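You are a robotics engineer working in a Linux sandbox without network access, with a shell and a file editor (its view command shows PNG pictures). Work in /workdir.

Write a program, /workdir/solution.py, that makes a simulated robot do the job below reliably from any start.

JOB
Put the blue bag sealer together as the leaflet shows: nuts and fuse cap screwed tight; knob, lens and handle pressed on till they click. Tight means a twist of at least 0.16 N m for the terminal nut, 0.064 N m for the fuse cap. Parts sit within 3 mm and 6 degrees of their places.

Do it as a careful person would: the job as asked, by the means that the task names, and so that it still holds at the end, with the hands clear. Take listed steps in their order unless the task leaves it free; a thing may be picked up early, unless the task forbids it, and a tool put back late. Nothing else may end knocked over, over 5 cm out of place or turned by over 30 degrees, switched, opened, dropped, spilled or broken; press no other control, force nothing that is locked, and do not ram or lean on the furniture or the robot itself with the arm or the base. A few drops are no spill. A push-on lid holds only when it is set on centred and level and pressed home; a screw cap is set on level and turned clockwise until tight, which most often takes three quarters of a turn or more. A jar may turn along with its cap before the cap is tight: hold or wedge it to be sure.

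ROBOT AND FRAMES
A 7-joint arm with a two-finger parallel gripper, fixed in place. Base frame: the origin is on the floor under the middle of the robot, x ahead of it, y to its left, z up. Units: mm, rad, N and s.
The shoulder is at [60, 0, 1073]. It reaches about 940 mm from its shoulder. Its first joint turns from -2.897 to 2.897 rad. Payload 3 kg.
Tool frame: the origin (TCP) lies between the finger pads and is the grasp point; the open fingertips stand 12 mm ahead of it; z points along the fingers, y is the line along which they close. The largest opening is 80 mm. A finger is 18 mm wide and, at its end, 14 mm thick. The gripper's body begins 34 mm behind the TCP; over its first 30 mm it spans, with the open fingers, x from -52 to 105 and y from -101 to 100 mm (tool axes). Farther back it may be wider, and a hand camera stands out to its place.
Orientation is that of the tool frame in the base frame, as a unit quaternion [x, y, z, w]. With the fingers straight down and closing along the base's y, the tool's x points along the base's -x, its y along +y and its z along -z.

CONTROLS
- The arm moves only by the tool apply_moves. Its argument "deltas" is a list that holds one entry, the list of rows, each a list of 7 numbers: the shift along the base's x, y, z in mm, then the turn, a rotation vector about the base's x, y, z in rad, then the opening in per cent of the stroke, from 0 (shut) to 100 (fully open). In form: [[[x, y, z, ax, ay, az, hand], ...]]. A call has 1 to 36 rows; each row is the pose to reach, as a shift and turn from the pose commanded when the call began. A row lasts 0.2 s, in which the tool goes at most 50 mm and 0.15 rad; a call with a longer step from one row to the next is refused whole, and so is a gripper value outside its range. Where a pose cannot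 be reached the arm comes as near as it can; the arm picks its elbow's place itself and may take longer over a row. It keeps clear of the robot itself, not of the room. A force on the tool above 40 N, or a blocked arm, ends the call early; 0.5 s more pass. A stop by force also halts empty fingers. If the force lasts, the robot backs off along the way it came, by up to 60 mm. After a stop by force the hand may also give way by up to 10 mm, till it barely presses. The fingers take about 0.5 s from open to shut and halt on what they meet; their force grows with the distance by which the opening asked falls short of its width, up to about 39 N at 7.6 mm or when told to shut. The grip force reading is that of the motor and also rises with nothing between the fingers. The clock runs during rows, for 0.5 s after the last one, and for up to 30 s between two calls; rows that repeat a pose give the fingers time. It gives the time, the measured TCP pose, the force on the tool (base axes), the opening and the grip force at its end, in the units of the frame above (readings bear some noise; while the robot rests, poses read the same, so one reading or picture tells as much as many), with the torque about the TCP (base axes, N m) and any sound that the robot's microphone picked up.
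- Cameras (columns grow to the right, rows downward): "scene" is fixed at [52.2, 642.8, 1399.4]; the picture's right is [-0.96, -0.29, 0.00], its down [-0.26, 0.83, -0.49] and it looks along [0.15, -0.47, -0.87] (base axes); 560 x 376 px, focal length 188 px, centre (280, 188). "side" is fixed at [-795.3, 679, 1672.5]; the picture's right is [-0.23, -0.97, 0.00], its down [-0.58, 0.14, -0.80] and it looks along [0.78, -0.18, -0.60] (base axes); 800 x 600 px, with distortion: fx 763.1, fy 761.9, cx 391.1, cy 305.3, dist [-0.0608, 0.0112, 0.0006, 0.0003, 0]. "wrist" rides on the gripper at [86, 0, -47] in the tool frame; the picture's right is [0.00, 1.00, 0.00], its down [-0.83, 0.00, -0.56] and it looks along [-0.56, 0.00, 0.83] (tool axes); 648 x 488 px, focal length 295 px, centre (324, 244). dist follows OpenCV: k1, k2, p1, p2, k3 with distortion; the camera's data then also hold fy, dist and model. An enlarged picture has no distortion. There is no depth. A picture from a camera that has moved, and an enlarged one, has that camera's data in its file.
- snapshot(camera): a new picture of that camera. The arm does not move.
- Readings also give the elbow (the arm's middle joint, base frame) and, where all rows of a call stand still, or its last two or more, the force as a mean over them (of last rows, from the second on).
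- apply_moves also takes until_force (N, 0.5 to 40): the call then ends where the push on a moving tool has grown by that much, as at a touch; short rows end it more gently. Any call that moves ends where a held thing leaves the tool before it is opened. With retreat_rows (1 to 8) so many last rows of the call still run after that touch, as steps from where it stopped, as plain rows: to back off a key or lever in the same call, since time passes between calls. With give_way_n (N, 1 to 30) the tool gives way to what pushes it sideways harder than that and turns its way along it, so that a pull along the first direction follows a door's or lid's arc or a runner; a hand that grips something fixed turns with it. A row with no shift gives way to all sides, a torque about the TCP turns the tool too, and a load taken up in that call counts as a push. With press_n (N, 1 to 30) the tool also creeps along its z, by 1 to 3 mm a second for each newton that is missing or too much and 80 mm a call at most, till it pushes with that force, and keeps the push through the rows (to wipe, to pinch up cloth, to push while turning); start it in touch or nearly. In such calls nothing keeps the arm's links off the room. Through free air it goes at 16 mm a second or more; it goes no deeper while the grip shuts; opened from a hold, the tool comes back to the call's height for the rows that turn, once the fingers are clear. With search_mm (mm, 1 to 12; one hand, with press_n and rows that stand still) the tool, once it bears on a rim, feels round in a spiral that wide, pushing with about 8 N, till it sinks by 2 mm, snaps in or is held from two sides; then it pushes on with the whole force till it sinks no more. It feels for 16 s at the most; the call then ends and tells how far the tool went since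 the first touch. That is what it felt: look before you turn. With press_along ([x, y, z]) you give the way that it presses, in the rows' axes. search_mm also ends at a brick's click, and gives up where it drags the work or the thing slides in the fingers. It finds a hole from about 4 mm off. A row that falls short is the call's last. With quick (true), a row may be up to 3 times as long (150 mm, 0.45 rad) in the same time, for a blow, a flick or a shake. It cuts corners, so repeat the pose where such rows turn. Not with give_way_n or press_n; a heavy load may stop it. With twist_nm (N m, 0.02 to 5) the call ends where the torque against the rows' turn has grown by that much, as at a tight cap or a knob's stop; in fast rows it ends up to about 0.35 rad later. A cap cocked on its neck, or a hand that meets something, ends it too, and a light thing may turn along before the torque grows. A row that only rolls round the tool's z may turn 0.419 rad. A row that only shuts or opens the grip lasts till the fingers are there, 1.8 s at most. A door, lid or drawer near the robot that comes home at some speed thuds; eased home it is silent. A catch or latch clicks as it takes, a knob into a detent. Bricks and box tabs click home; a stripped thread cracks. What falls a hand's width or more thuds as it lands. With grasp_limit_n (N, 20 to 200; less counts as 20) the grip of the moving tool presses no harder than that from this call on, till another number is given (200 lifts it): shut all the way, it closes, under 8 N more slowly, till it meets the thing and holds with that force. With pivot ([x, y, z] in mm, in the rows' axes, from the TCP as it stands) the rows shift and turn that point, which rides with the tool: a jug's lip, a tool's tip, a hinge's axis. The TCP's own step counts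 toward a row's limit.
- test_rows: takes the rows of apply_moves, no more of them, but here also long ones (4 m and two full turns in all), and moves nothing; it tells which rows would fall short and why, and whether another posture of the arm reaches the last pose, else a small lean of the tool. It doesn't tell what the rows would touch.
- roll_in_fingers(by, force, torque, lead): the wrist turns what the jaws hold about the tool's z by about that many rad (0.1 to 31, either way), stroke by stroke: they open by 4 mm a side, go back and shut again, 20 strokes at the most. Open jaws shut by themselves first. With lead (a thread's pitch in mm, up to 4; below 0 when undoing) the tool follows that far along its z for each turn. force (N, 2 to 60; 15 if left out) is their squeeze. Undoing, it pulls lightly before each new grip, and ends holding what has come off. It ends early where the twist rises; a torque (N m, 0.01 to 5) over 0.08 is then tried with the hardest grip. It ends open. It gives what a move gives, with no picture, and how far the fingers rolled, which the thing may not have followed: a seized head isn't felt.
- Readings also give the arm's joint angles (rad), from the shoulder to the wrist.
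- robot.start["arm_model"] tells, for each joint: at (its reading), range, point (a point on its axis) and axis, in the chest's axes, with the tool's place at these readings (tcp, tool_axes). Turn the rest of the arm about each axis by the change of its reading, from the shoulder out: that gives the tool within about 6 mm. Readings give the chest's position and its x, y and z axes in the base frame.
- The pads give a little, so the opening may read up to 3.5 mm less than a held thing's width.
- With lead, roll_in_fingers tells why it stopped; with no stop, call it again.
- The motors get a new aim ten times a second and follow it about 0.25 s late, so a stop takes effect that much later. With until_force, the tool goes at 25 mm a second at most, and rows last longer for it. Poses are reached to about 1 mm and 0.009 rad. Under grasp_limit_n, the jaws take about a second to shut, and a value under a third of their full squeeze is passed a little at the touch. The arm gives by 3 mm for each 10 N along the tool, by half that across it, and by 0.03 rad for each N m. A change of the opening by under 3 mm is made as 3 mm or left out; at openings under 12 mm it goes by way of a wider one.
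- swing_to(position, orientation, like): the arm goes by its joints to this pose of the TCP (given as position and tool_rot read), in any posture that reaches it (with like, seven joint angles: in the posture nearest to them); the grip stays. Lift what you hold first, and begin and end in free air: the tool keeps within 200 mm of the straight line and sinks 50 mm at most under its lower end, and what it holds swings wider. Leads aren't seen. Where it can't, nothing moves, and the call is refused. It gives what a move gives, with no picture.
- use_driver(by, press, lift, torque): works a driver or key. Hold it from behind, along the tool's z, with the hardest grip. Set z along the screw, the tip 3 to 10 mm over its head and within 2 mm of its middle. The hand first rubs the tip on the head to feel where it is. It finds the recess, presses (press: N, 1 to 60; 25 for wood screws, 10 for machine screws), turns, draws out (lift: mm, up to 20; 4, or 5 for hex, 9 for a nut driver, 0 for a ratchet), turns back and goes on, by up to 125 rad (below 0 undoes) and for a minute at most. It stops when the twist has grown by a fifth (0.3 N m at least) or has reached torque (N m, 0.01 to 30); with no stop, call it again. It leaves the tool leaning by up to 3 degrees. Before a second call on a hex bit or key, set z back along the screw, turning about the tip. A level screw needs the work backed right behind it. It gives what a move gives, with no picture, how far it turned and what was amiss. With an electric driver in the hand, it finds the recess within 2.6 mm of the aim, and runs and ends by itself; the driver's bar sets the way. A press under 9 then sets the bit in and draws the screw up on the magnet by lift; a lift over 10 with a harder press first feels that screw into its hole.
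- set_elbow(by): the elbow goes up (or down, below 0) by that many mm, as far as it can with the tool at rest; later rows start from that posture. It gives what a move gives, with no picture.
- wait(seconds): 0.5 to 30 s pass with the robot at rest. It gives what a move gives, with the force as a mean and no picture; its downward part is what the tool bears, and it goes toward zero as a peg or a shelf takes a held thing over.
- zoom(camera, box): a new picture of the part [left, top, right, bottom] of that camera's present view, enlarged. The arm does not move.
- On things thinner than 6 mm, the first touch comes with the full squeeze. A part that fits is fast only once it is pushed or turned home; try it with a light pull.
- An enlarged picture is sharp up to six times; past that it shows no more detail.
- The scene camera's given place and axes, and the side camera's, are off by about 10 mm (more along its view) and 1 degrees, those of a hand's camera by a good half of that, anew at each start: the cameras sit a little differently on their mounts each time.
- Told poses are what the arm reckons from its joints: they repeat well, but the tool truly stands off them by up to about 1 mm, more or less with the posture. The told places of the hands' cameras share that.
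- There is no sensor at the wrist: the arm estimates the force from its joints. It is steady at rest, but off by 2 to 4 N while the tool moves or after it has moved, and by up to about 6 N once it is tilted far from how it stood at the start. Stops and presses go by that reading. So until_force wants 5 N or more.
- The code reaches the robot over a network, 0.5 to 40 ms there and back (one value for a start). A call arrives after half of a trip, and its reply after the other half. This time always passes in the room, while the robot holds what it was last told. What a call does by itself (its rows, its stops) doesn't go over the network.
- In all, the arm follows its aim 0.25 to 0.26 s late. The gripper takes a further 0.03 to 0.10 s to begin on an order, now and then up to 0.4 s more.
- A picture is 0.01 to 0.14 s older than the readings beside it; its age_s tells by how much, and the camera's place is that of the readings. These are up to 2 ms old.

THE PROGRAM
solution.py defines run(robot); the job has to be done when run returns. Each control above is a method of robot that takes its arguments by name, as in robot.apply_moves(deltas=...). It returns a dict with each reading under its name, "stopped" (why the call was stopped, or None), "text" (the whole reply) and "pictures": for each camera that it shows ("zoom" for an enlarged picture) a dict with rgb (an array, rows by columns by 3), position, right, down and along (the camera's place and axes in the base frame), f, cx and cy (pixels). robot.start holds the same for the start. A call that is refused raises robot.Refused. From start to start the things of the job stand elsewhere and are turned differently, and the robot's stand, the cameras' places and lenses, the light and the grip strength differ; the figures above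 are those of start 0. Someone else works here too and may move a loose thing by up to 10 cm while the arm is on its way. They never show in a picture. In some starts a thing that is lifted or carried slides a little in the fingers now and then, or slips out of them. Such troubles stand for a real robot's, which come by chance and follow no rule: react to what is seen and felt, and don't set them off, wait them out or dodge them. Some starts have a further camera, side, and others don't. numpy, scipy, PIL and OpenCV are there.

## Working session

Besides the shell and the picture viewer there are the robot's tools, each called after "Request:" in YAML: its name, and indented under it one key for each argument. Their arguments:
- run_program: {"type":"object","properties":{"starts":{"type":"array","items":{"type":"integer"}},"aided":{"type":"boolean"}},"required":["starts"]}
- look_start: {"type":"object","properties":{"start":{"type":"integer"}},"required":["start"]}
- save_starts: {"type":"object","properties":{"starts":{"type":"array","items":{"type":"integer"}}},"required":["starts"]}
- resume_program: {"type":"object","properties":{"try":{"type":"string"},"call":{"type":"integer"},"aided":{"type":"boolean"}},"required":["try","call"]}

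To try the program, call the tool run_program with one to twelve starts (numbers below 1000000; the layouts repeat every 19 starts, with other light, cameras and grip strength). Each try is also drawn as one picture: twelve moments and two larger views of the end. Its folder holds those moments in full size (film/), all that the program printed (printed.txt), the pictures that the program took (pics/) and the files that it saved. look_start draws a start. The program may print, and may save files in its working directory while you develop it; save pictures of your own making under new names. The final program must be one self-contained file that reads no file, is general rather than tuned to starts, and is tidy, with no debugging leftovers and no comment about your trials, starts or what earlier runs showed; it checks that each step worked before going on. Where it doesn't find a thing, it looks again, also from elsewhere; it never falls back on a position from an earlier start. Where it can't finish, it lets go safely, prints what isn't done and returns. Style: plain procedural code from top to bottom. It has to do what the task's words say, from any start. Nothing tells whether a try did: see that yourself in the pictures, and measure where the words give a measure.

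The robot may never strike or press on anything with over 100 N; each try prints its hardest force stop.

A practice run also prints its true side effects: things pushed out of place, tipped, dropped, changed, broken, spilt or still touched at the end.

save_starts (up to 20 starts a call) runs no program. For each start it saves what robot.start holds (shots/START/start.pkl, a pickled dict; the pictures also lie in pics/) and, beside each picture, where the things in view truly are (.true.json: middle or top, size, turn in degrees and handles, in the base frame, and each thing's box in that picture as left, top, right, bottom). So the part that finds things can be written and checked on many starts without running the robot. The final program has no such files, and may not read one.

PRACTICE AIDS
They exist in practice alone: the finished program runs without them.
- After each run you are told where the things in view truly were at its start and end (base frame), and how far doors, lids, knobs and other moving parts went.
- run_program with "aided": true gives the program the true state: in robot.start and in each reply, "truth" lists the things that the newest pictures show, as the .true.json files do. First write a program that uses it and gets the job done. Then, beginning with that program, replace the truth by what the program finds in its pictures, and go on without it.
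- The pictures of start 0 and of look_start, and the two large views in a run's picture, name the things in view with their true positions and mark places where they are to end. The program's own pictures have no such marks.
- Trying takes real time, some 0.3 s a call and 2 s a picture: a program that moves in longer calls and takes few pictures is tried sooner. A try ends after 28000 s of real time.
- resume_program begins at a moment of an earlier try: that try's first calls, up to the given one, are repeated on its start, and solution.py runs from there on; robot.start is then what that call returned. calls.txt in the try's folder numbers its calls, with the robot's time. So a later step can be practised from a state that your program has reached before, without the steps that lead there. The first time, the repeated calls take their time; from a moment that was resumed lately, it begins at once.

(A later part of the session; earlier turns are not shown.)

View /workdir/runs/002_start6/strips.png

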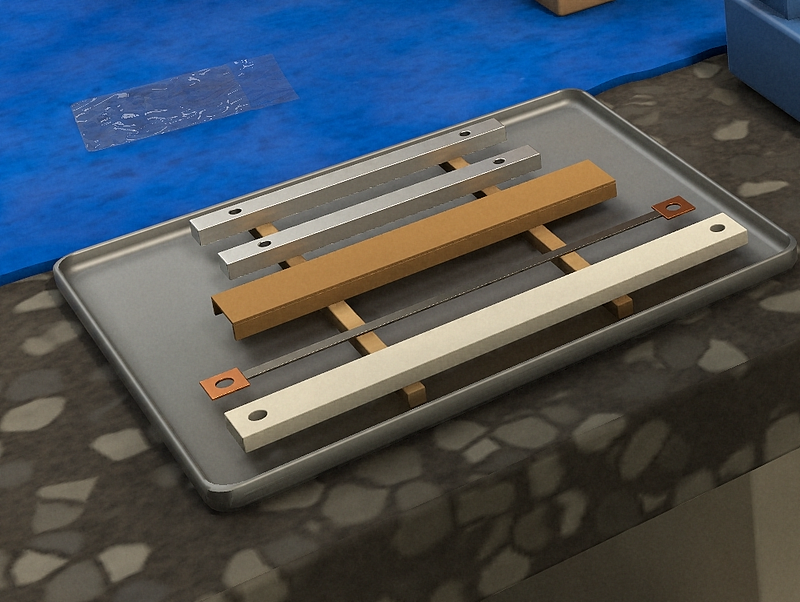

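View /workdir/runs/002_start6/leaf_a.png

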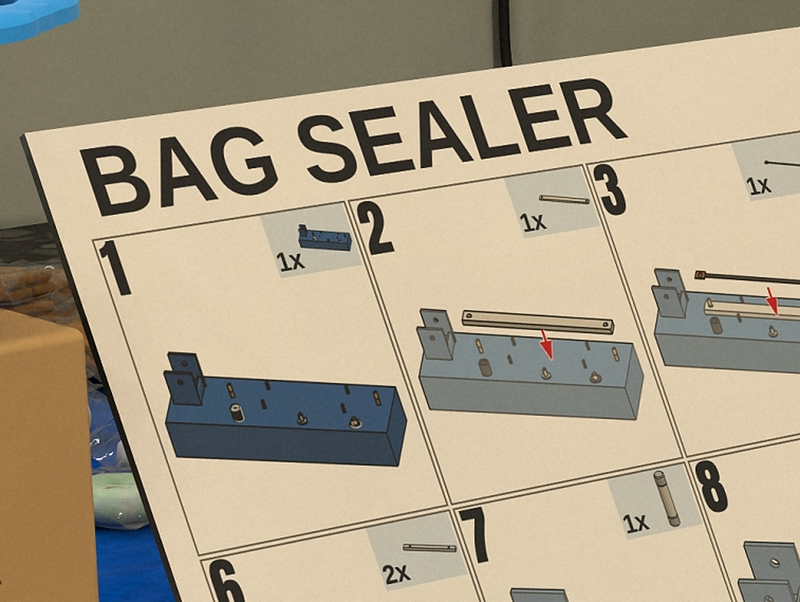

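View /workdir/runs/002_start6/leaf_b.png

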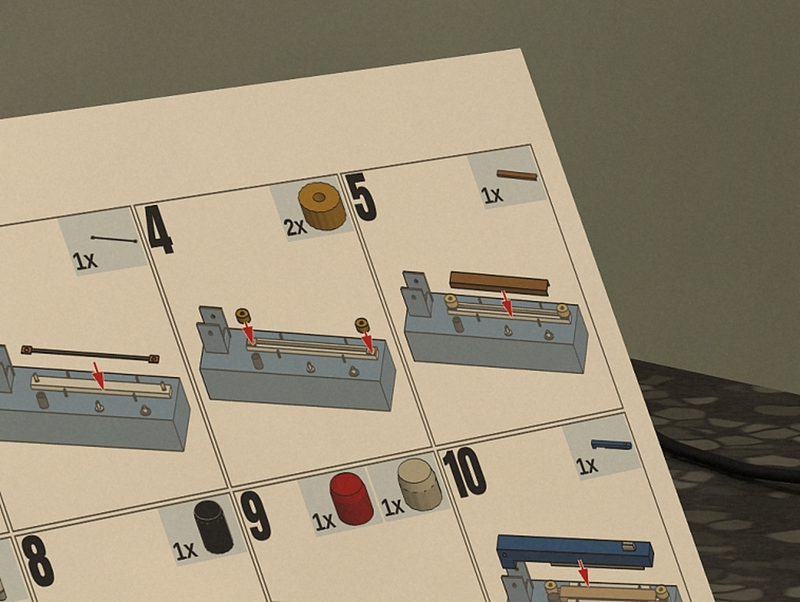

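View /workdir/runs/002_start6/leaf_c.png

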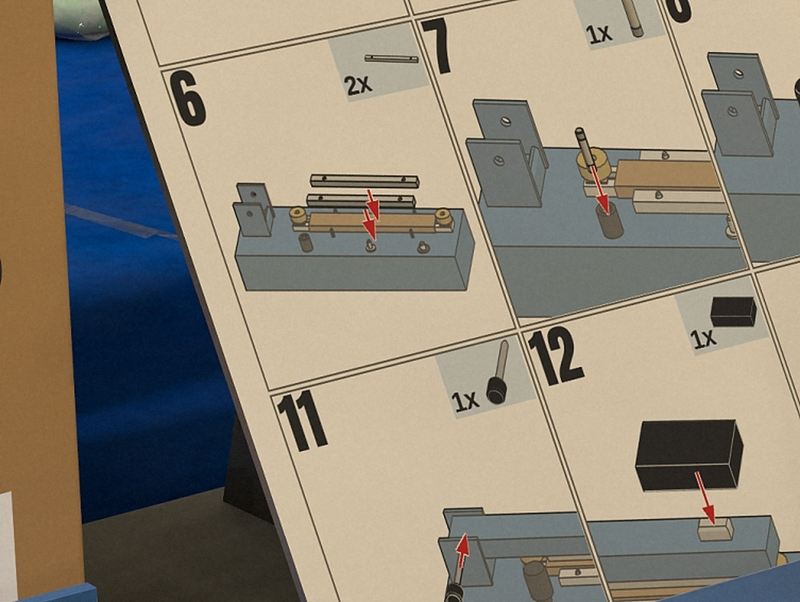

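View /workdir/runs/002_start6/leaf_d.png

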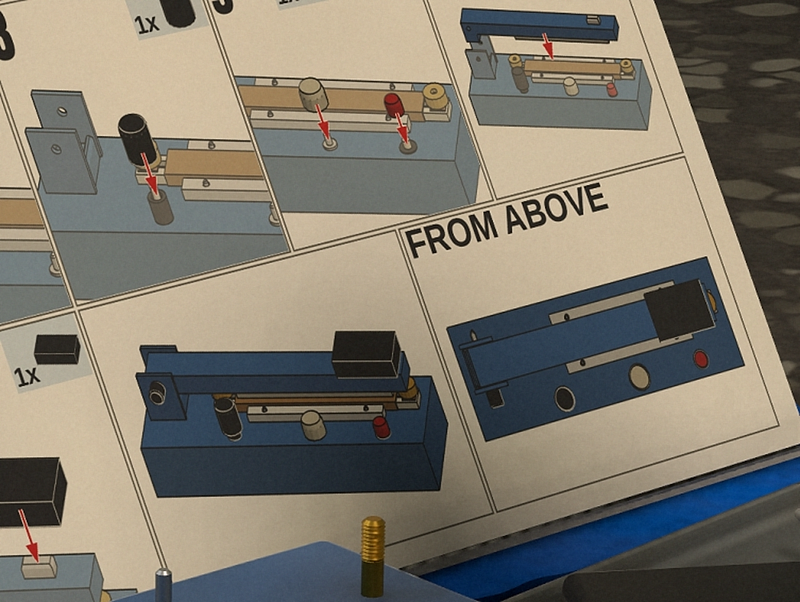

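View /workdir/runs/002_start6/film.png

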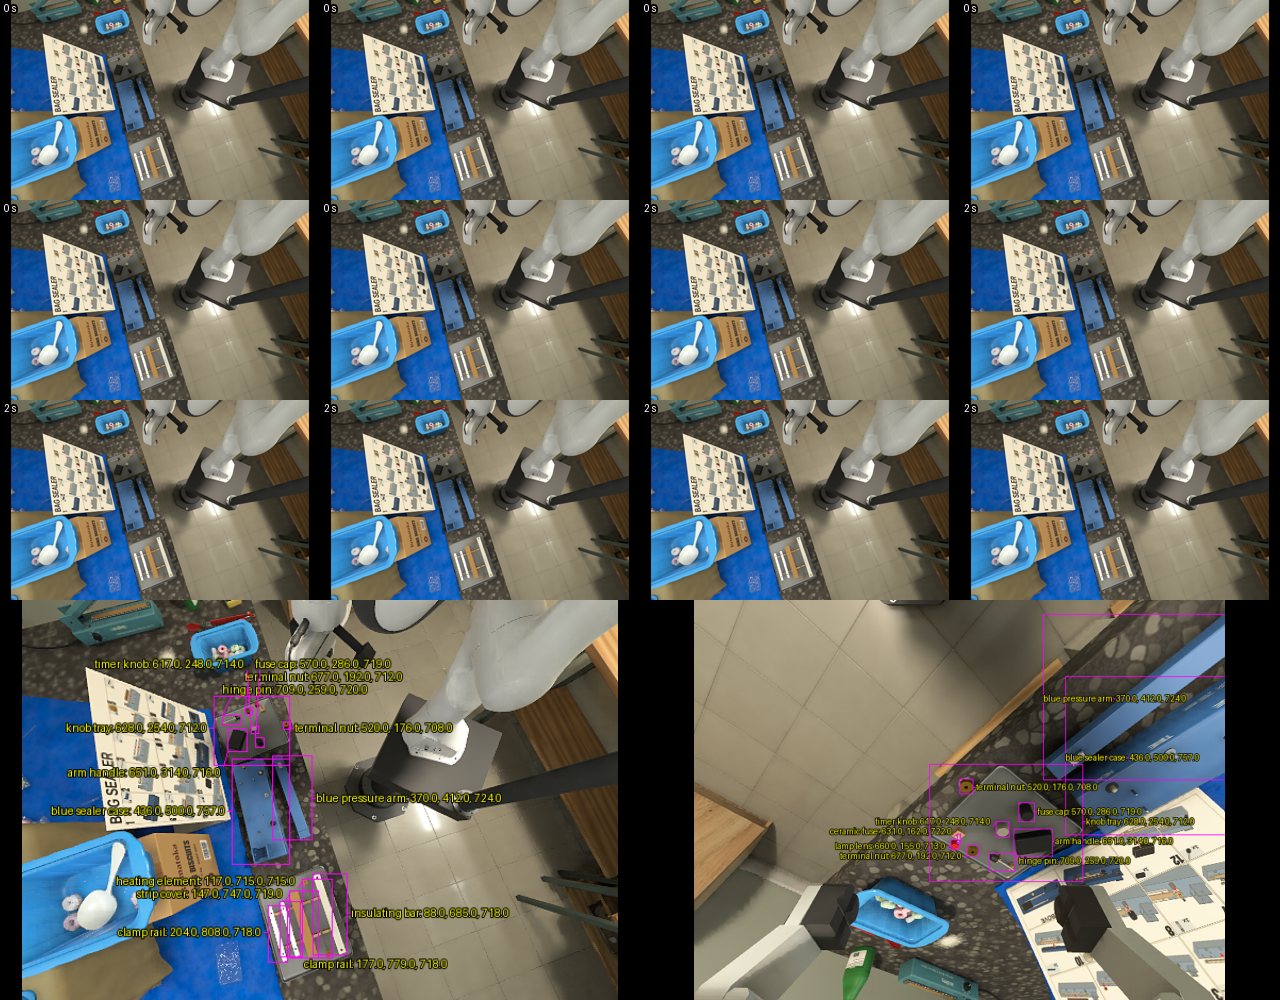

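```bash
cd /workdir; cat > summ2.py <<'E'
import json,pickle,glob,numpy as np
for i in range(19):
    s=pickle.load(open(f'shots/{i}/start.pkl','rb'))
    th={}
    for c in ['wrist','scene','side']:
        try: d=json.load(open(f'shots/{i}/pics/000_{c}.true.json'))
        except: continue
        for t in d['things']:
            th[(t['name'],tuple(t['centre']))]=t
    C=[t for t in th.values() if t['name']=='blue sealer case'][0]
    a=np.radians(C['yaw']);R=np.array([[np.cos(a),np.sin(a)],[-np.sin(a),np.cos(a)]])
    print('==',i,C['centre'],C['yaw'], 'scene',s['pictures']['scene']['position'],s['pictures']['scene']['f'],s['pictures']['scene']['rgb'].shape,'wrist',s['pictures']['wrist']['f'],s['pictures']['wrist']['rgb'].shape, s['pictures']['wrist'].get('dist'),(s['pictures']['wrist']['position']-s['position']).round(1))
    for k,t in sorted(th.items()):
        if t is C: continue
        p=R@(np.array(t['centre'][:2])-C['centre'][:2])
        print('    %-20s'%t['name'],p.round(),t['centre'][2],'yaw',(t['yaw']-C['yaw']+180)%360-180,'tilt',t['tilt'],t['size'],t['foot_top_z'],'r=%.0f'%np.hypot(t['centre'][0]-60,t['centre'][1]))
E
python3 summ2.py
```

```text
== 0 [415.0, 491.0, 757.0] -47.0 scene [  52.2  642.8 1399.4] 187.7 (376, 560, 3) wrist 294.6 (488, 648, 3) None [-85.8   0.1  48. ]
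    arm handle           [263.  14.] 716.0 yaw 2.0 tilt 0 [72.0, 46.0, 20.0] [706.0, 725.0] r=626
    blue pressure arm    [ -39. -147.] 724.0 yaw -11.0 tilt 0 [300.0, 36.0, 45.0] [702.0, 747.0] r=474
    ceramic fuse         [ 370. -114.] 722.0 yaw 2.0 tilt 0 [6.0, 6.0, 32.0] [706.0, 738.0] r=543
    clamp rail           [-378.  -25.] 718.0 yaw 1.0 tilt 0 [160.0, 13.0, 9.0] [714.0, 723.0] r=754
    clamp rail           [-378.   15.] 718.0 yaw 1.0 tilt 0 [160.0, 13.0, 9.0] [714.0, 723.0] r=785
    fuse cap             [330.  43.] 719.0 yaw -6.0 tilt 0 [23.0, 23.0, 27.0] [706.0, 733.0] r=673
    heating element      [-377. -114.] 715.0 yaw 1.0 tilt 0 [236.0, 16.0, 1.0] [714.0, 715.0] r=689
    hinge pin            [365.  11.] 720.0 yaw 2.0 tilt 90 [16.0, 16.0, 71.0] [710.0, 730.0] r=654
    insulating bar       [-376. -155.] 718.0 yaw 1.0 tilt 0 [240.0, 22.0, 8.0] [714.0, 722.0] r=660
    knob tray            [307. -46.] 712.0 yaw 2.0 tilt 0 [210.0, 230.0, 20.0] [702.0, 722.0] r=581
    lamp lens            [ 244. -108.] 713.0 yaw -163.0 tilt 0 [17.0, 17.0, 15.0] [706.0, 721.0] r=502
    strip cover          [-378.  -69.] 719.0 yaw 1.0 tilt 0 [190.0, 28.0, 10.0] [714.0, 724.0] r=722
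    terminal nut         [ 330. -131.] 712.0 yaw -61.0 tilt 0 [23.0, 22.0, 13.0] [706.0, 719.0] r=510
    terminal nut         [314. -74.] 712.0 yaw 132.0 tilt 0 [23.0, 22.0, 13.0] [706.0, 719.0] r=557
    timer knob           [ 281. -161.] 715.0 yaw -107.0 tilt 0 [25.0, 25.0, 17.0] [707.0, 724.0] r=464
== 1 [519.0, 445.0, 757.0] -45.0 scene [ 228.  -488.2 1407.3] 277.6 (376, 560, 3) wrist 294.6 (488, 648, 3) None [-85.9  -0.1  47.7]
    arm handle           [256.  -8.] 716.0 yaw 3.0 tilt 0 [72.0, 46.0, 20.0] [706.0, 725.0] r=684
    blue pressure arm    [   9. -136.] 724.0 yaw -3.0 tilt 0 [300.0, 36.0, 45.0] [702.0, 747.0] r=503
    ceramic fuse         [ 365. -136.] 722.0 yaw 3.0 tilt 0 [6.0, 6.0, 32.0] [706.0, 738.0] r=628
    clamp rail           [-330.  -23.] 718.0 yaw -4.0 tilt 0 [160.0, 13.0, 9.0] [714.0, 723.0] r=694
    clamp rail           [-327.   16.] 718.0 yaw -4.0 tilt 0 [160.0, 13.0, 9.0] [714.0, 723.0] r=728
    fuse cap             [233. -71.] 719.0 yaw 59.0 tilt 0 [23.0, 23.0, 27.0] [706.0, 733.0] r=617
    heating element      [-336. -111.] 715.0 yaw -4.0 tilt 0 [236.0, 16.0, 1.0] [714.0, 715.0] r=621
    hinge pin            [359. -11.] 720.0 yaw 3.0 tilt 90 [16.0, 16.0, 71.0] [710.0, 730.0] r=728
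    insulating bar       [-339. -153.] 718.0 yaw -4.0 tilt 0 [240.0, 22.0, 8.0] [714.0, 722.0] r=588
    lamp lens            [412.  15.] 709.0 yaw -161.0 tilt 0 [17.0, 17.0, 15.0] [702.0, 717.0] r=778
    strip cover          [-333.  -67.] 719.0 yaw -4.0 tilt 0 [190.0, 28.0, 10.0] [714.0, 724.0] r=657
    strip tray           [-334.  -69.] 708.0 yaw -4.0 tilt 0 [280.0, 230.0, 13.0] [702.0, 715.0] r=656
    terminal nut         [ 333. -145.] 712.0 yaw -154.0 tilt 0 [23.0, 22.0, 13.0] [706.0, 719.0] r=602
    terminal nut         [ 378. -105.] 712.0 yaw 117.0 tilt 0 [23.0, 22.0, 13.0] [706.0, 719.0] r=660
    timer knob           [296. -81.] 714.0 yaw 3.0 tilt 0 [25.0, 25.0, 17.0] [706.0, 723.0] r=636
== 2 [486.0, 357.0, 757.0] -44.0 scene [  57.1  646.3 1399.7] 234.0 (376, 560, 3) wrist 294.6 (488, 648, 3) None [-86.3   0.   47.7]
    arm handle           [261.  -1.] 716.0 yaw -88.0 tilt 0 [72.0, 46.0, 20.0] [706.0, 725.0] r=637
    blue pressure arm    [  11. -125.] 724.0 yaw -10.0 tilt 0 [300.0, 36.0, 45.0] [702.0, 747.0] r=434
    ceramic fuse         [ 389. -145.] 722.0 yaw -1.0 tilt 0 [6.0, 6.0, 32.0] [706.0, 738.0] r=605
    clamp rail           [-349.  -16.] 718.0 yaw -5.0 tilt 0 [160.0, 13.0, 9.0] [714.0, 723.0] r=610
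    clamp rail           [-345.   24.] 718.0 yaw -5.0 tilt 0 [160.0, 13.0, 9.0] [714.0, 723.0] r=644
    fuse cap             [ 419. -146.] 719.0 yaw -168.0 tilt 0 [23.0, 23.0, 27.0] [706.0, 733.0] r=627
    heating element      [-355. -104.] 715.0 yaw -5.0 tilt 0 [236.0, 16.0, 1.0] [714.0, 715.0] r=538
    hinge pin            [391. -20.] 720.0 yaw -1.0 tilt 90 [16.0, 16.0, 71.0] [710.0, 730.0] r=697
    insulating bar       [-359. -145.] 718.0 yaw -5.0 tilt 0 [240.0, 22.0, 8.0] [714.0, 722.0] r=506
    knob tray            [330. -74.] 712.0 yaw -1.0 tilt 0 [210.0, 230.0, 20.0] [702.0, 722.0] r=617
    lamp lens            [288. -93.] 713.0 yaw 97.0 tilt 0 [17.0, 17.0, 15.0] [706.0, 721.0] r=575
    strip cover          [-353.  -60.] 719.0 yaw -5.0 tilt 0 [190.0, 28.0, 10.0] [714.0, 724.0] r=574
    terminal nut         [ 351. -143.] 712.0 yaw 35.0 tilt 0 [23.0, 22.0, 13.0] [706.0, 719.0] r=579
    terminal nut         [339. -23.] 712.0 yaw -159.0 tilt 0 [23.0, 22.0, 13.0] [706.0, 719.0] r=662
    timer knob           [342. -80.] 714.0 yaw 57.0 tilt 0 [25.0, 25.0, 17.0] [706.0, 723.0] r=619
== 3 [489.0, 492.0, 757.0] -46.0 scene [ 398.   644.2 1238.7] 202.8 (376, 560, 3) wrist 294.6 (488, 648, 3) None [-86.1   0.3  47.6]
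    arm handle           [262.   5.] 716.0 yaw 0.0 tilt 0 [72.0, 46.0, 20.0] [706.0, 725.0] r=687
    blue pressure arm    [ -45. -136.] 724.0 yaw -6.0 tilt 0 [300.0, 36.0, 45.0] [702.0, 747.0] r=524
    clamp rail           [-360.  -26.] 718.0 yaw 2.0 tilt 0 [160.0, 13.0, 9.0] [714.0, 723.0] r=750
    clamp rail           [-362.   13.] 718.0 yaw 2.0 tilt 0 [160.0, 13.0, 9.0] [714.0, 723.0] r=785
    fuse cap             [217. -53.] 719.0 yaw -168.0 tilt 0 [23.0, 23.0, 27.0] [706.0, 733.0] r=619
    heating element      [-358. -114.] 715.0 yaw 2.0 tilt 0 [236.0, 16.0, 1.0] [714.0, 715.0] r=677
    hinge pin            [365.  -2.] 720.0 yaw 0.0 tilt 90 [16.0, 16.0, 71.0] [710.0, 730.0] r=718
    insulating bar       [-357. -156.] 718.0 yaw 2.0 tilt 0 [240.0, 22.0, 8.0] [714.0, 722.0] r=644
    lamp lens            [ 190. -164.] 709.0 yaw -101.0 tilt 0 [17.0, 17.0, 15.0] [702.0, 717.0] r=505
    strip cover          [-359.  -71.] 719.0 yaw 2.0 tilt 0 [190.0, 28.0, 10.0] [714.0, 724.0] r=713
    strip tray           [-359.  -72.] 708.0 yaw 2.0 tilt 0 [280.0, 230.0, 13.0] [702.0, 715.0] r=712
    terminal nut         [ 239. -132.] 712.0 yaw 0.0 tilt 0 [23.0, 22.0, 13.0] [706.0, 719.0] r=550
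    terminal nut         [362. -70.] 712.0 yaw 23.0 tilt 0 [23.0, 22.0, 13.0] [706.0, 719.0] r=656
    timer knob           [307. -85.] 714.0 yaw 160.0 tilt 0 [25.0, 25.0, 17.0] [706.0, 723.0] r=618
== 4 [511.0, 451.0, 757.0] -39.0 scene [ 217.9 -488.6 1402.7] 281.8 (376, 560, 3) wrist 294.6 (488, 648, 3) None [-85.6   0.3  47.9]
    arm handle           [255. -28.] 716.0 yaw -2.0 tilt 0 [72.0, 46.0, 20.0] [706.0, 725.0] r=687
    blue pressure arm    [   0. -131.] 724.0 yaw -6.0 tilt 0 [300.0, 36.0, 45.0] [702.0, 747.0] r=508
    ceramic fuse         [ 353. -163.] 722.0 yaw -2.0 tilt 0 [6.0, 6.0, 32.0] [706.0, 738.0] r=631
    clamp rail           [-332.    9.] 718.0 yaw -5.0 tilt 0 [160.0, 13.0, 9.0] [714.0, 723.0] r=696
    clamp rail           [-328.   49.] 718.0 yaw -5.0 tilt 0 [160.0, 13.0, 9.0] [714.0, 723.0] r=732
    fuse cap             [ 230. -101.] 719.0 yaw -2.0 tilt 0 [23.0, 23.0, 27.0] [706.0, 733.0] r=610
    heating element      [-340.  -78.] 715.0 yaw -5.0 tilt 0 [236.0, 16.0, 1.0] [714.0, 715.0] r=620
    hinge pin            [357. -39.] 720.0 yaw -2.0 tilt 90 [16.0, 16.0, 71.0] [710.0, 730.0] r=731
    icing crumb          [-128.  231.] 943.0 yaw -6.0 tilt 0 [11.0, 18.0, 7.0] [940.0, 947.0] r=867
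    insulating bar       [-343. -120.] 718.0 yaw -5.0 tilt 0 [240.0, 22.0, 8.0] [714.0, 722.0] r=584
    lamp lens            [ 381. -125.] 713.0 yaw 13.0 tilt 0 [17.0, 17.0, 15.0] [706.0, 721.0] r=678
    strip cover          [-336.  -34.] 719.0 yaw -5.0 tilt 0 [190.0, 28.0, 10.0] [714.0, 724.0] r=658
    terminal nut         [ 228. -164.] 712.0 yaw -2.0 tilt 0 [23.0, 22.0, 13.0] [706.0, 719.0] r=555
    terminal nut         [ 288. -166.] 712.0 yaw -2.0 tilt 0 [23.0, 22.0, 13.0] [706.0, 719.0] r=587
    timer knob           [ 293. -118.] 714.0 yaw -29.0 tilt 0 [25.0, 25.0, 17.0] [706.0, 723.0] r=630
== 5 [506.0, 383.0, 757.0] -47.0 scene [ 216.3  641.9 1400.3] 194.2 (376, 560, 3) wrist 294.6 (488, 648, 3) None [-85.4   0.4  48. ]
    arm handle           [271.  12.] 716.0 yaw -3.0 tilt 0 [72.0, 46.0, 20.0] [706.0, 725.0] r=668
    blue pressure arm    [  -6. -143.] 724.0 yaw 8.0 tilt 0 [300.0, 36.0, 45.0] [702.0, 747.0] r=445
    ceramic fuse         [ 367. -124.] 722.0 yaw -3.0 tilt 0 [6.0, 6.0, 32.0] [706.0, 738.0] r=606
    clamp rail           [-321.  -19.] 718.0 yaw 2.0 tilt 0 [160.0, 13.0, 9.0] [714.0, 723.0] r=641
    clamp rail           [-323.   21.] 718.0 yaw 2.0 tilt 0 [160.0, 13.0, 9.0] [714.0, 723.0] r=678
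    fuse cap             [355. -83.] 719.0 yaw 138.0 tilt 0 [23.0, 23.0, 27.0] [706.0, 733.0] r=631
    heating element      [-318. -107.] 715.0 yaw 2.0 tilt 0 [236.0, 16.0, 1.0] [714.0, 715.0] r=564
    hinge pin            [373.  -0.] 720.0 yaw -3.0 tilt 90 [16.0, 16.0, 71.0] [710.0, 730.0] r=709
    insulating bar       [-317. -149.] 718.0 yaw 2.0 tilt 0 [240.0, 22.0, 8.0] [714.0, 722.0] r=527
    knob tray            [310. -52.] 712.0 yaw -3.0 tilt 0 [210.0, 230.0, 20.0] [702.0, 722.0] r=631
    lamp lens            [ 398. -150.] 713.0 yaw 135.0 tilt 0 [17.0, 17.0, 15.0] [706.0, 721.0] r=608
    strip cover          [-320.  -63.] 719.0 yaw 2.0 tilt 0 [190.0, 28.0, 10.0] [714.0, 724.0] r=602
    terminal nut         [ 255. -119.] 712.0 yaw -60.0 tilt 0 [23.0, 22.0, 13.0] [706.0, 719.0] r=545
    terminal nut         [298. -50.] 712.0 yaw -152.0 tilt 0 [23.0, 22.0, 13.0] [706.0, 719.0] r=626
    timer knob           [334.  19.] 714.0 yaw -9.0 tilt 0 [25.0, 25.0, 17.0] [706.0, 723.0] r=705
== 6 [436.0, 500.0, 757.0] -46.0 scene [ 221.1  497.8 1397.6] 187.7 (376, 560, 3) wrist 294.6 (488, 648, 3) None [-85.2   0.   47.6]
    arm handle           [283.  25.] 716.0 yaw 149.0 tilt 0 [72.0, 46.0, 20.0] [706.0, 725.0] r=669
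    blue pressure arm    [  17. -109.] 724.0 yaw 3.0 tilt 0 [300.0, 36.0, 45.0] [702.0, 747.0] r=516
    ceramic fuse         [379. -95.] 722.0 yaw 7.0 tilt 0 [6.0, 6.0, 32.0] [706.0, 738.0] r=594
    clamp rail           [-381.    8.] 718.0 yaw 3.0 tilt 0 [160.0, 13.0, 9.0] [714.0, 723.0] r=788
    clamp rail           [-383.   47.] 718.0 yaw 3.0 tilt 0 [160.0, 13.0, 9.0] [714.0, 723.0] r=821
    fuse cap             [247. -52.] 719.0 yaw 7.0 tilt 0 [23.0, 23.0, 27.0] [706.0, 733.0] r=585
    heating element      [-376.  -80.] 715.0 yaw 3.0 tilt 0 [236.0, 16.0, 1.0] [714.0, 715.0] r=717
    hinge pin            [363.  29.] 720.0 yaw 7.0 tilt 90 [16.0, 16.0, 71.0] [710.0, 730.0] r=699
    insulating bar       [-375. -122.] 718.0 yaw 3.0 tilt 0 [240.0, 22.0, 8.0] [714.0, 722.0] r=686
    knob tray            [310. -33.] 712.0 yaw 7.0 tilt 0 [210.0, 230.0, 20.0] [702.0, 722.0] r=622
    lamp lens            [404. -79.] 713.0 yaw 83.0 tilt 0 [17.0, 17.0, 15.0] [706.0, 721.0] r=620
    strip cover          [-378.  -36.] 719.0 yaw 3.0 tilt 0 [190.0, 28.0, 10.0] [714.0, 724.0] r=752
    terminal nut         [ 291. -165.] 708.0 yaw -50.0 tilt 0 [23.0, 22.0, 13.0] [702.0, 715.0] r=493
    terminal nut         [389. -41.] 712.0 yaw 138.0 tilt 0 [23.0, 22.0, 13.0] [706.0, 719.0] r=646
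    timer knob           [307. -45.] 714.0 yaw 7.0 tilt 0 [25.0, 25.0, 17.0] [706.0, 723.0] r=610
== 7 [455.0, 535.0, 757.0] -45.0 scene [ 219.3  643.3 1398.9] 199.6 (376, 560, 3) wrist 294.6 (488, 648, 3) None [-85.6   0.1  47.6]
    arm handle           [308. -18.] 716.0 yaw 2.0 tilt 0 [72.0, 46.0, 20.0] [706.0, 725.0] r=673
    blue pressure arm    [  47. -142.] 724.0 yaw 9.0 tilt 0 [300.0, 36.0, 45.0] [702.0, 747.0] r=518
    ceramic fuse         [ 415. -146.] 722.0 yaw 2.0 tilt 0 [6.0, 6.0, 32.0] [706.0, 738.0] r=601
    clamp rail           [-351.  -37.] 718.0 yaw -4.0 tilt 0 [160.0, 13.0, 9.0] [714.0, 723.0] r=766
    clamp rail           [-349.    2.] 718.0 yaw -4.0 tilt 0 [160.0, 13.0, 9.0] [714.0, 723.0] r=797
    fuse cap             [288. -93.] 719.0 yaw 2.0 tilt 0 [23.0, 23.0, 27.0] [706.0, 733.0] r=595
    heating element      [-357. -125.] 715.0 yaw -4.0 tilt 0 [236.0, 16.0, 1.0] [714.0, 715.0] r=701
    hinge pin            [411. -22.] 720.0 yaw 2.0 tilt 90 [16.0, 16.0, 71.0] [710.0, 730.0] r=708
    insulating bar       [-360. -168.] 718.0 yaw -4.0 tilt 0 [240.0, 22.0, 8.0] [714.0, 722.0] r=671
    knob tray            [353. -78.] 712.0 yaw 2.0 tilt 0 [210.0, 230.0, 20.0] [702.0, 722.0] r=632
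    lamp lens            [235. -25.] 709.0 yaw -158.0 tilt 0 [17.0, 17.0, 15.0] [702.0, 717.0] r=647
    strip cover          [-354.  -81.] 719.0 yaw -4.0 tilt 0 [190.0, 28.0, 10.0] [714.0, 724.0] r=733
    terminal nut         [ 291. -156.] 712.0 yaw 2.0 tilt 0 [23.0, 22.0, 13.0] [706.0, 719.0] r=537
    terminal nut         [ 354. -170.] 712.0 yaw -134.0 tilt 0 [23.0, 22.0, 13.0] [706.0, 719.0] r=550
    timer knob           [348. -91.] 714.0 yaw 2.0 tilt 0 [25.0, 25.0, 17.0] [706.0, 723.0] r=619
== 8 [440.0, 516.0, 757.0] -43.0 scene [  57.   504.9 1400.1] 187.7 (376, 560, 3) wrist 294.6 (488, 648, 3) None [-85.4  -0.2  47.6]
    arm handle           [262.   2.] 716.0 yaw -2.0 tilt 0 [72.0, 46.0, 20.0] [706.0, 725.0] r=666
    blue pressure arm    [  22. -128.] 724.0 yaw 5.0 tilt 0 [300.0, 36.0, 45.0] [702.0, 747.0] r=511
    clamp rail           [-344.    2.] 718.0 yaw 3.0 tilt 0 [160.0, 13.0, 9.0] [714.0, 723.0] r=763
    clamp rail           [-346.   43.] 718.0 yaw 3.0 tilt 0 [160.0, 13.0, 9.0] [714.0, 723.0] r=798
    fuse cap             [ 257. -143.] 719.0 yaw 6.0 tilt 0 [23.0, 23.0, 27.0] [706.0, 733.0] r=526
    heating element      [-340.  -86.] 715.0 yaw 3.0 tilt 0 [236.0, 16.0, 1.0] [714.0, 715.0] r=689
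    hinge pin            [364.  -9.] 720.0 yaw -2.0 tilt 90 [16.0, 16.0, 71.0] [710.0, 730.0] r=691
    insulating bar       [-338. -128.] 718.0 yaw 3.0 tilt 0 [240.0, 22.0, 8.0] [714.0, 722.0] r=655
    lamp lens            [ 413. -176.] 709.0 yaw 169.0 tilt 0 [17.0, 17.0, 15.0] [702.0, 717.0] r=572
    strip cover          [-342.  -42.] 719.0 yaw 3.0 tilt 0 [190.0, 28.0, 10.0] [714.0, 724.0] r=726
    strip tray           [-342.  -44.] 708.0 yaw 3.0 tilt 0 [280.0, 230.0, 13.0] [702.0, 715.0] r=724
    terminal nut         [ 271. -189.] 708.0 yaw 76.0 tilt 0 [23.0, 22.0, 13.0] [702.0, 715.0] r=489
    terminal nut         [ 325. -154.] 712.0 yaw 65.0 tilt 0 [23.0, 22.0, 13.0] [706.0, 719.0] r=544
    timer knob           [297. -73.] 714.0 yaw -2.0 tilt 0 [25.0, 25.0, 17.0] [706.0, 723.0] r=606
== 9 [485.0, 487.0, 757.0] -44.0 scene [ 218.8  643.4 1399. ] 209.7 (376, 560, 3) wrist 294.6 (488, 648, 3) None [-85.6   0.4  47.8]
    arm handle           [253.   6.] 716.0 yaw 30.0 tilt 0 [72.0, 46.0, 20.0] [706.0, 725.0] r=688
    blue pressure arm    [ -15. -134.] 724.0 yaw -12.0 tilt 0 [300.0, 36.0, 45.0] [702.0, 747.0] r=514
    ceramic fuse         [ 359. -139.] 722.0 yaw -1.0 tilt 0 [6.0, 6.0, 32.0] [706.0, 738.0] r=603
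    clamp rail           [-357.  -11.] 718.0 yaw -3.0 tilt 0 [160.0, 13.0, 9.0] [714.0, 723.0] r=744
< truncated lines 148-153 >
...0 yaw -1.0 tilt 0 [210.0, 230.0, 20.0] [702.0, 722.0] r=637
    lamp lens            [ 414. -121.] 709.0 yaw -130.0 tilt 0 [17.0, 17.0, 15.0] [702.0, 717.0] r=649
    strip cover          [-360.  -55.] 719.0 yaw -3.0 tilt 0 [190.0, 28.0, 10.0] [714.0, 724.0] r=709
    terminal nut         [ 229. -117.] 712.0 yaw -104.0 tilt 0 [23.0, 22.0, 13.0] [706.0, 719.0] r=564
    terminal nut         [ 295. -142.] 712.0 yaw -1.0 tilt 0 [23.0, 22.0, 13.0] [706.0, 719.0] r=567
    timer knob           [295. -79.] 714.0 yaw -1.0 tilt 0 [25.0, 25.0, 17.0] [706.0, 723.0] r=624
== 10 [412.0, 410.0, 757.0] -45.0 scene [ 406.3 -637.  1408.3] 227.0 (376, 560, 3) wrist 294.6 (488, 648, 3) None [-85.4  -0.5  47.5]
    arm handle           [258.  -2.] 716.0 yaw -1.0 tilt 0 [72.0, 46.0, 20.0] [706.0, 725.0] r=579
    blue pressure arm    [ -13. -150.] 724.0 yaw 164.0 tilt 0 [300.0, 36.0, 45.0] [702.0, 747.0] r=393
    ceramic fuse         [ 358. -136.] 722.0 yaw -1.0 tilt 0 [6.0, 6.0, 32.0] [706.0, 738.0] r=513
    clamp rail           [-332.   -1.] 718.0 yaw 0.0 tilt 0 [160.0, 13.0, 9.0] [714.0, 723.0] r=655
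    clamp rail           [-332.   40.] 718.0 yaw 0.0 tilt 0 [160.0, 13.0, 9.0] [714.0, 723.0] r=689
    fuse cap             [ 320. -161.] 719.0 yaw 54.0 tilt 0 [23.0, 23.0, 27.0] [706.0, 733.0] r=470
    heating element      [-332.  -88.] 715.0 yaw 0.0 tilt 0 [236.0, 16.0, 1.0] [714.0, 715.0] r=585
    hinge pin            [361. -11.] 720.0 yaw -1.0 tilt 90 [16.0, 16.0, 71.0] [710.0, 730.0] r=617
    icing crumb          [-161.  216.] 943.0 yaw 0.0 tilt 0 [11.0, 18.0, 7.0] [940.0, 947.0] r=781
    insulating bar       [-332. -131.] 718.0 yaw 0.0 tilt 0 [240.0, 22.0, 8.0] [714.0, 722.0] r=553
    lamp lens            [324. -72.] 713.0 yaw 117.0 tilt 0 [17.0, 17.0, 15.0] [706.0, 721.0] r=546
    strip cover          [-332.  -45.] 719.0 yaw 0.0 tilt 0 [190.0, 28.0, 10.0] [714.0, 724.0] r=619
    terminal nut         [ 181. -188.] 708.0 yaw -31.0 tilt 0 [23.0, 22.0, 13.0] [702.0, 715.0] r=378
    terminal nut         [ 245. -146.] 712.0 yaw 155.0 tilt 0 [23.0, 22.0, 13.0] [706.0, 719.0] r=442
    timer knob           [269. -95.] 714.0 yaw 177.0 tilt 0 [25.0, 25.0, 17.0] [706.0, 723.0] r=499
== 11 [389.0, 399.0, 757.0] -41.0 scene [  54.6  497.7 1238.3] 187.7 (376, 560, 3) wrist 294.6 (488, 648, 3) None [-85.5   0.   47.7]
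    arm handle           [253.  -1.] 716.0 yaw -3.0 tilt 0 [72.0, 46.0, 20.0] [706.0, 725.0] r=568
    blue pressure arm    [  11. -119.] 724.0 yaw -1.0 tilt 0 [300.0, 36.0, 45.0] [702.0, 747.0] r=398
    ceramic fuse         [ 346. -139.] 722.0 yaw -3.0 tilt 0 [6.0, 6.0, 32.0] [706.0, 738.0] r=503
    clamp rail           [-353.   35.] 718.0 yaw 3.0 tilt 0 [160.0, 13.0, 9.0] [714.0, 723.0] r=662
    clamp rail           [-355.   74.] 718.0 yaw 3.0 tilt 0 [160.0, 13.0, 9.0] [714.0, 723.0] r=697
    fuse cap             [301. -98.] 719.0 yaw 70.0 tilt 0 [23.0, 23.0, 27.0] [706.0, 733.0] r=508
    heating element      [-349.  -53.] 715.0 yaw 3.0 tilt 0 [236.0, 16.0, 1.0] [714.0, 715.0] r=589
    hinge pin            [355. -15.] 720.0 yaw -3.0 tilt 90 [16.0, 16.0, 71.0] [710.0, 730.0] r=607
    icing crumb          [-135.  250.] 943.0 yaw -4.0 tilt 0 [11.0, 18.0, 7.0] [940.0, 947.0] r=781
    insulating bar       [-347.  -95.] 718.0 yaw 3.0 tilt 0 [240.0, 22.0, 8.0] [714.0, 722.0] r=555
    lamp lens            [379. -83.] 713.0 yaw -26.0 tilt 0 [17.0, 17.0, 15.0] [706.0, 721.0] r=568
    strip cover          [-351.   -9.] 719.0 yaw 3.0 tilt 0 [190.0, 28.0, 10.0] [714.0, 724.0] r=625
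    terminal nut         [ 281. -140.] 712.0 yaw -3.0 tilt 0 [23.0, 22.0, 13.0] [706.0, 719.0] r=462
    terminal nut         [239. -52.] 712.0 yaw -42.0 tilt 0 [23.0, 22.0, 13.0] [706.0, 719.0] r=517
    timer knob           [290. -53.] 714.0 yaw -84.0 tilt 0 [25.0, 25.0, 17.0] [706.0, 723.0] r=540
== 12 [483.0, 497.0, 757.0] -48.0 scene [ 395.4  643.7 1399.6] 226.7 (376, 560, 3) wrist 294.6 (488, 648, 3) None [-85.4   0.   47.8]
    arm handle           [286.  10.] 716.0 yaw 1.0 tilt 0 [72.0, 46.0, 20.0] [706.0, 725.0] r=687
    blue pressure arm    [  22. -110.] 724.0 yaw -175.0 tilt 0 [300.0, 36.0, 45.0] [702.0, 747.0] r=541
    ceramic fuse         [ 389. -121.] 722.0 yaw 1.0 tilt 0 [6.0, 6.0, 32.0] [706.0, 738.0] r=607
    clamp rail           [-344.  -35.] 718.0 yaw 1.0 tilt 0 [160.0, 13.0, 9.0] [714.0, 723.0] r=748
    clamp rail           [-344.    5.] 718.0 yaw 1.0 tilt 0 [160.0, 13.0, 9.0] [714.0, 723.0] r=781
    fuse cap             [419. -73.] 719.0 yaw -171.0 tilt 0 [23.0, 23.0, 27.0] [706.0, 733.0] r=663
    heating element      [-343. -123.] 715.0 yaw 1.0 tilt 0 [236.0, 16.0, 1.0] [714.0, 715.0] r=677
    hinge pin            [389.   4.] 720.0 yaw 1.0 tilt 90 [16.0, 16.0, 71.0] [710.0, 730.0] r=718
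    insulating bar       [-342. -164.] 718.0 yaw 1.0 tilt 0 [240.0, 22.0, 8.0] [714.0, 722.0] r=645
    lamp lens            [ 423. -124.] 713.0 yaw 170.0 tilt 0 [17.0, 17.0, 15.0] [706.0, 721.0] r=622
    ring biscuit         [640. -73.] 727.0 yaw -47.0 tilt 1 [37.0, 37.0, 15.0] [720.0, 735.0] r=797
    strip cover          [-343.  -80.] 719.0 yaw 1.0 tilt 0 [190.0, 28.0, 10.0] [714.0, 724.0] r=712
    terminal nut         [ 278. -102.] 712.0 yaw 11.0 tilt 0 [23.0, 22.0, 13.0] [706.0, 719.0] r=577
    terminal nut         [339. -47.] 712.0 yaw 52.0 tilt 0 [23.0, 22.0, 13.0] [706.0, 719.0] r=651
    timer knob           [240. -56.] 714.0 yaw 126.0 tilt 0 [25.0, 25.0, 17.0] [706.0, 723.0] r=611
== 13 [417.0, 418.0, 757.0] -43.0 scene [  64.8  500.7 1390.2] 201.6 (376, 560, 3) wrist 294.6 (488, 648, 3) None [-86.2  -0.3  47.6]
    arm handle           [284. -16.] 716.0 yaw -7.0 tilt 0 [72.0, 46.0, 20.0] [706.0, 725.0] r=594
    blue pressure arm    [  16. -120.] 724.0 yaw 169.0 tilt 0 [300.0, 36.0, 45.0] [702.0, 747.0] r=429
    ceramic fuse         [ 369. -159.] 722.0 yaw -7.0 tilt 0 [6.0, 6.0, 32.0] [706.0, 738.0] r=521
    clamp rail           [-327.  -15.] 718.0 yaw -5.0 tilt 0 [160.0, 13.0, 9.0] [714.0, 723.0] r=639
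    clamp rail           [-323.   24.] 718.0 yaw -5.0 tilt 0 [160.0, 13.0, 9.0] [714.0, 723.0] r=670
    fuse cap             [278. -85.] 719.0 yaw 23.0 tilt 0 [23.0, 23.0, 27.0] [706.0, 733.0] r=529
    heating element      [-335. -103.] 715.0 yaw -5.0 tilt 0 [236.0, 16.0, 1.0] [714.0, 715.0] r=573
    hinge pin            [384. -35.] 720.0 yaw -7.0 tilt 90 [16.0, 16.0, 71.0] [710.0, 730.0] r=628
    insulating bar       [-339. -145.] 718.0 yaw -5.0 tilt 0 [240.0, 22.0, 8.0] [714.0, 722.0] r=543
    knob tray            [318. -82.] 712.0 yaw -7.0 tilt 0 [210.0, 230.0, 20.0] [702.0, 722.0] r=552
    lamp lens            [ 392. -113.] 713.0 yaw -92.0 tilt 0 [17.0, 17.0, 15.0] [706.0, 721.0] r=571
    strip cover          [-330.  -59.] 719.0 yaw -5.0 tilt 0 [190.0, 28.0, 10.0] [714.0, 724.0] r=605
    terminal nut         [ 245. -149.] 712.0 yaw -7.0 tilt 0 [23.0, 22.0, 13.0] [706.0, 719.0] r=457
    terminal nut         [ 284. -164.] 712.0 yaw 134.0 tilt 0 [23.0, 22.0, 13.0] [706.0, 719.0] r=465
    timer knob           [335. -83.] 714.0 yaw -31.0 tilt 0 [25.0, 25.0, 17.0] [706.0, 723.0] r=560
== 14 [499.0, 491.0, 757.0] -46.0 scene [ 226.9  653.2 1399.5] 187.7 (376, 560, 3) wrist 294.6 (488, 648, 3) None [-86.    0.1  48.1]
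    arm handle           [269.  44.] 716.0 yaw 4.0 tilt 0 [72.0, 46.0, 20.0] [706.0, 725.0] r=734
    blue pressure arm    [ -21. -120.] 724.0 yaw 7.0 tilt 0 [300.0, 36.0, 45.0] [702.0, 747.0] r=541
    ceramic fuse         [380. -80.] 722.0 yaw 4.0 tilt 0 [6.0, 6.0, 32.0] [706.0, 738.0] r=665
    clamp rail           [-375.   -7.] 718.0 yaw 1.0 tilt 0 [160.0, 13.0, 9.0] [714.0, 723.0] r=776
    clamp rail           [-375.   34.] 718.0 yaw 1.0 tilt 0 [160.0, 13.0, 9.0] [714.0, 723.0] r=810
    fuse cap             [248. -71.] 719.0 yaw 68.0 tilt 0 [23.0, 23.0, 27.0] [706.0, 733.0] r=619
    heating element      [-373.  -94.] 715.0 yaw 1.0 tilt 0 [236.0, 16.0, 1.0] [714.0, 715.0] r=703
    hinge pin            [371.  44.] 720.0 yaw 4.0 tilt 90 [16.0, 16.0, 71.0] [710.0, 730.0] r=771
    insulating bar       [-372. -137.] 718.0 yaw 1.0 tilt 0 [240.0, 22.0, 8.0] [714.0, 722.0] r=669
    knob tray            [315. -15.] 712.0 yaw 4.0 tilt 0 [210.0, 230.0, 20.0] [702.0, 722.0] r=695
    lamp lens            [ 349. -116.] 713.0 yaw 57.0 tilt 0 [17.0, 17.0, 15.0] [706.0, 721.0] r=619
    strip cover          [-374.  -50.] 719.0 yaw 1.0 tilt 0 [190.0, 28.0, 10.0] [714.0, 724.0] r=739
    terminal nut         [ 247. -115.] 712.0 yaw 109.0 tilt 0 [23.0, 22.0, 13.0] [706.0, 719.0] r=577
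    terminal nut         [319. -14.] 712.0 yaw -50.0 tilt 0 [23.0, 22.0, 13.0] [706.0, 719.0] r=698
    timer knob           [249. -18.] 714.0 yaw 19.0 tilt 0 [25.0, 25.0, 17.0] [706.0, 723.0] r=670
== 15 [393.0, 467.0, 757.0] -51.0 scene [  56.   648.8 1398.7] 256.2 (376, 560, 3) wrist 294.6 (488, 648, 3) None [-85.7   0.3  47.7]
    arm handle           [320.  56.] 716.0 yaw 10.0 tilt 0 [72.0, 46.0, 20.0] [706.0, 725.0] r=631
    blue pressure arm    [ -21. -131.] 724.0 yaw 10.0 tilt 0 [300.0, 36.0, 45.0] [702.0, 747.0] r=456
    clamp rail           [-346.  -21.] 718.0 yaw 3.0 tilt 0 [160.0, 13.0, 9.0] [714.0, 723.0] r=730
    clamp rail           [-348.   20.] 718.0 yaw 3.0 tilt 0 [160.0, 13.0, 9.0] [714.0, 723.0] r=761
    fuse cap             [234.  77.] 719.0 yaw 99.0 tilt 0 [23.0, 23.0, 27.0] [706.0, 733.0] r=634
    heating element      [-343. -109.] 715.0 yaw 3.0 tilt 0 [236.0, 16.0, 1.0] [714.0, 715.0] r=666
    hinge pin            [383.  67.] 720.0 yaw 14.0 tilt 90 [16.0, 16.0, 71.0] [710.0, 730.0] r=661
    insulating bar       [-341. -151.] 718.0 yaw 3.0 tilt 0 [240.0, 22.0, 8.0] [714.0, 722.0] r=637
    lamp lens            [383. -42.] 713.0 yaw 112.0 tilt 0 [17.0, 17.0, 15.0] [706.0, 721.0] r=560
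    strip cover          [-344.  -65.] 719.0 yaw 3.0 tilt 0 [190.0, 28.0, 10.0] [714.0, 724.0] r=697
    terminal nut         [258. -34.] 712.0 yaw 156.0 tilt 0 [23.0, 22.0, 13.0] [706.0, 719.0] r=529
    terminal nut         [399.   6.] 712.0 yaw -173.0 tilt 0 [23.0, 22.0, 13.0] [706.0, 719.0] r=611
    timer knob           [326. -36.] 714.0 yaw -168.0 tilt 0 [25.0, 25.0, 17.0] [706.0, 723.0] r=545
== 16 [736.0, 37.0, 757.0] -91.0 scene [ 410.1 -494.2 1243. ] 237.7 (376, 560, 3) wrist 294.6 (488, 648, 3) None [-86.2   0.2  47.9]
    arm handle           [267.   4.] 716.0 yaw 4.0 tilt 0 [72.0, 46.0, 20.0] [706.0, 725.0] r=713
    blue pressure arm    [ -33. -148.] 724.0 yaw -1.0 tilt 0 [300.0, 36.0, 45.0] [702.0, 747.0] r=534
    ceramic fuse         [ 378. -121.] 722.0 yaw 4.0 tilt 0 [6.0, 6.0, 32.0] [706.0, 738.0] r=644
    clamp rail           [-366.  -24.] 718.0 yaw -6.0 tilt 0 [160.0, 13.0, 9.0] [714.0, 723.0] r=772
    clamp rail           [-361.   15.] 718.0 yaw -6.0 tilt 0 [160.0, 13.0, 9.0] [714.0, 723.0] r=803
    fuse cap             [268. -58.] 719.0 yaw 97.0 tilt 0 [23.0, 23.0, 27.0] [706.0, 733.0] r=655
    heating element      [-374. -112.] 715.0 yaw -6.0 tilt 0 [236.0, 16.0, 1.0] [714.0, 715.0] r=705
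    hinge pin            [370.   3.] 720.0 yaw 4.0 tilt 90 [16.0, 16.0, 71.0] [710.0, 730.0] r=751
    insulating bar       [-378. -154.] 718.0 yaw -6.0 tilt 0 [240.0, 22.0, 8.0] [714.0, 722.0] r=674
    lamp lens            [ 339. -151.] 713.0 yaw -146.0 tilt 0 [17.0, 17.0, 15.0] [706.0, 721.0] r=599
    strip cover          [-370.  -68.] 719.0 yaw -6.0 tilt 0 [190.0, 28.0, 10.0] [714.0, 724.0] r=737
    terminal nut         [ 198. -110.] 708.0 yaw -66.0 tilt 0 [23.0, 22.0, 13.0] [702.0, 715.0] r=585
    terminal nut         [329. -81.] 712.0 yaw 111.0 tilt 0 [23.0, 22.0, 13.0] [706.0, 719.0] r=657
    timer knob           [327.  15.] 714.0 yaw -86.0 tilt 0 [25.0, 25.0, 17.0] [706.0, 723.0] r=744
== 17 [529.0, 317.0, 757.0] -46.0 scene [ 221.1 -637.8 1243.7] 236.5 (376, 560, 3) wrist 294.6 (488, 648, 3) None [-85.3   0.   47.6]
    arm handle           [282. -10.] 716.0 yaw -48.0 tilt 0 [72.0, 46.0, 20.0] [706.0, 725.0] r=667
    blue pressure arm    [ -29. -144.] 724.0 yaw 9.0 tilt 0 [300.0, 36.0, 45.0] [702.0, 747.0] r=419
    ceramic fuse         [ 362. -137.] 722.0 yaw 1.0 tilt 0 [6.0, 6.0, 32.0] [706.0, 738.0] r=623
    clamp rail           [-371.  -42.] 718.0 yaw -4.0 tilt 0 [160.0, 13.0, 9.0] [714.0, 723.0] r=584
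    clamp rail           [-368.   -2.] 718.0 yaw -4.0 tilt 0 [160.0, 13.0, 9.0] [714.0, 723.0] r=618
    fuse cap             [212. -95.] 719.0 yaw 109.0 tilt 0 [23.0, 23.0, 27.0] [706.0, 733.0] r=557
    heating element      [-377. -130.] 715.0 yaw -4.0 tilt 0 [236.0, 16.0, 1.0] [714.0, 715.0] r=511
    hinge pin            [361. -12.] 720.0 yaw 1.0 tilt 90 [16.0, 16.0, 71.0] [710.0, 730.0] r=713
    insulating bar       [-380. -172.] 718.0 yaw -4.0 tilt 0 [240.0, 22.0, 8.0] [714.0, 722.0] r=478
    lamp lens            [413.  32.] 709.0 yaw 173.0 tilt 0 [17.0, 17.0, 15.0] [702.0, 717.0] r=780
    strip cover          [-374.  -86.] 719.0 yaw -4.0 tilt 0 [190.0, 28.0, 10.0] [714.0, 724.0] r=546
    terminal nut         [ 237. -144.] 712.0 yaw 1.0 tilt 0 [23.0, 22.0, 13.0] [706.0, 719.0] r=532
    terminal nut         [ 358. -168.] 712.0 yaw -22.0 tilt 0 [23.0, 22.0, 13.0] [706.0, 719.0] r=600
    timer knob           [296. -80.] 714.0 yaw 1.0 tilt 0 [25.0, 25.0, 17.0] [706.0, 723.0] r=619
== 18 [528.0, -160.0, 757.0] -89.0 scene [ 221.  -493.7 1238.8] 248.9 (376, 560, 3) wrist 294.6 (488, 648, 3) None [-86.1   0.5  47.7]
    arm handle           [290. -13.] 716.0 yaw 2.0 tilt 0 [72.0, 46.0, 20.0] [706.0, 725.0] r=644
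    blue pressure arm    [ -50. -111.] 724.0 yaw -7.0 tilt 0 [300.0, 36.0, 45.0] [702.0, 747.0] r=373
    ceramic fuse         [ 396. -142.] 722.0 yaw 2.0 tilt 0 [6.0, 6.0, 32.0] [706.0, 738.0] r=650
    clamp rail           [-388.   -9.] 718.0 yaw -6.0 tilt 0 [160.0, 13.0, 9.0] [714.0, 723.0] r=506
    clamp rail           [-385.   31.] 718.0 yaw -6.0 tilt 0 [160.0, 13.0, 9.0] [714.0, 723.0] r=541
    fuse cap             [ 264. -162.] 719.0 yaw -107.0 tilt 0 [23.0, 23.0, 27.0] [706.0, 733.0] r=528
    heating element      [-397.  -96.] 715.0 yaw -6.0 tilt 0 [236.0, 16.0, 1.0] [714.0, 715.0] r=434
    hinge pin            [393. -18.] 720.0 yaw 2.0 tilt 90 [16.0, 16.0, 71.0] [710.0, 730.0] r=717
    insulating bar       [-401. -138.] 718.0 yaw -6.0 tilt 0 [240.0, 22.0, 8.0] [714.0, 722.0] r=402
    knob tray            [334. -74.] 712.0 yaw 2.0 tilt 0 [210.0, 230.0, 20.0] [702.0, 722.0] r=636
    lamp lens            [ 402. -175.] 713.0 yaw -59.0 tilt 0 [17.0, 17.0, 15.0] [706.0, 721.0] r=640
    strip cover          [-393.  -52.] 719.0 yaw -6.0 tilt 0 [190.0, 28.0, 10.0] [714.0, 724.0] r=470
    terminal nut         [ 325. -164.] 712.0 yaw 143.0 tilt 0 [23.0, 22.0, 13.0] [706.0, 719.0] r=578
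    terminal nut         [398. -85.] 712.0 yaw 117.0 tilt 0 [23.0, 22.0, 13.0] [706.0, 719.0] r=682
    timer knob           [340. -79.] 714.0 yaw -141.0 tilt 0 [25.0, 25.0, 17.0] [706.0, 723.0] r=638
```

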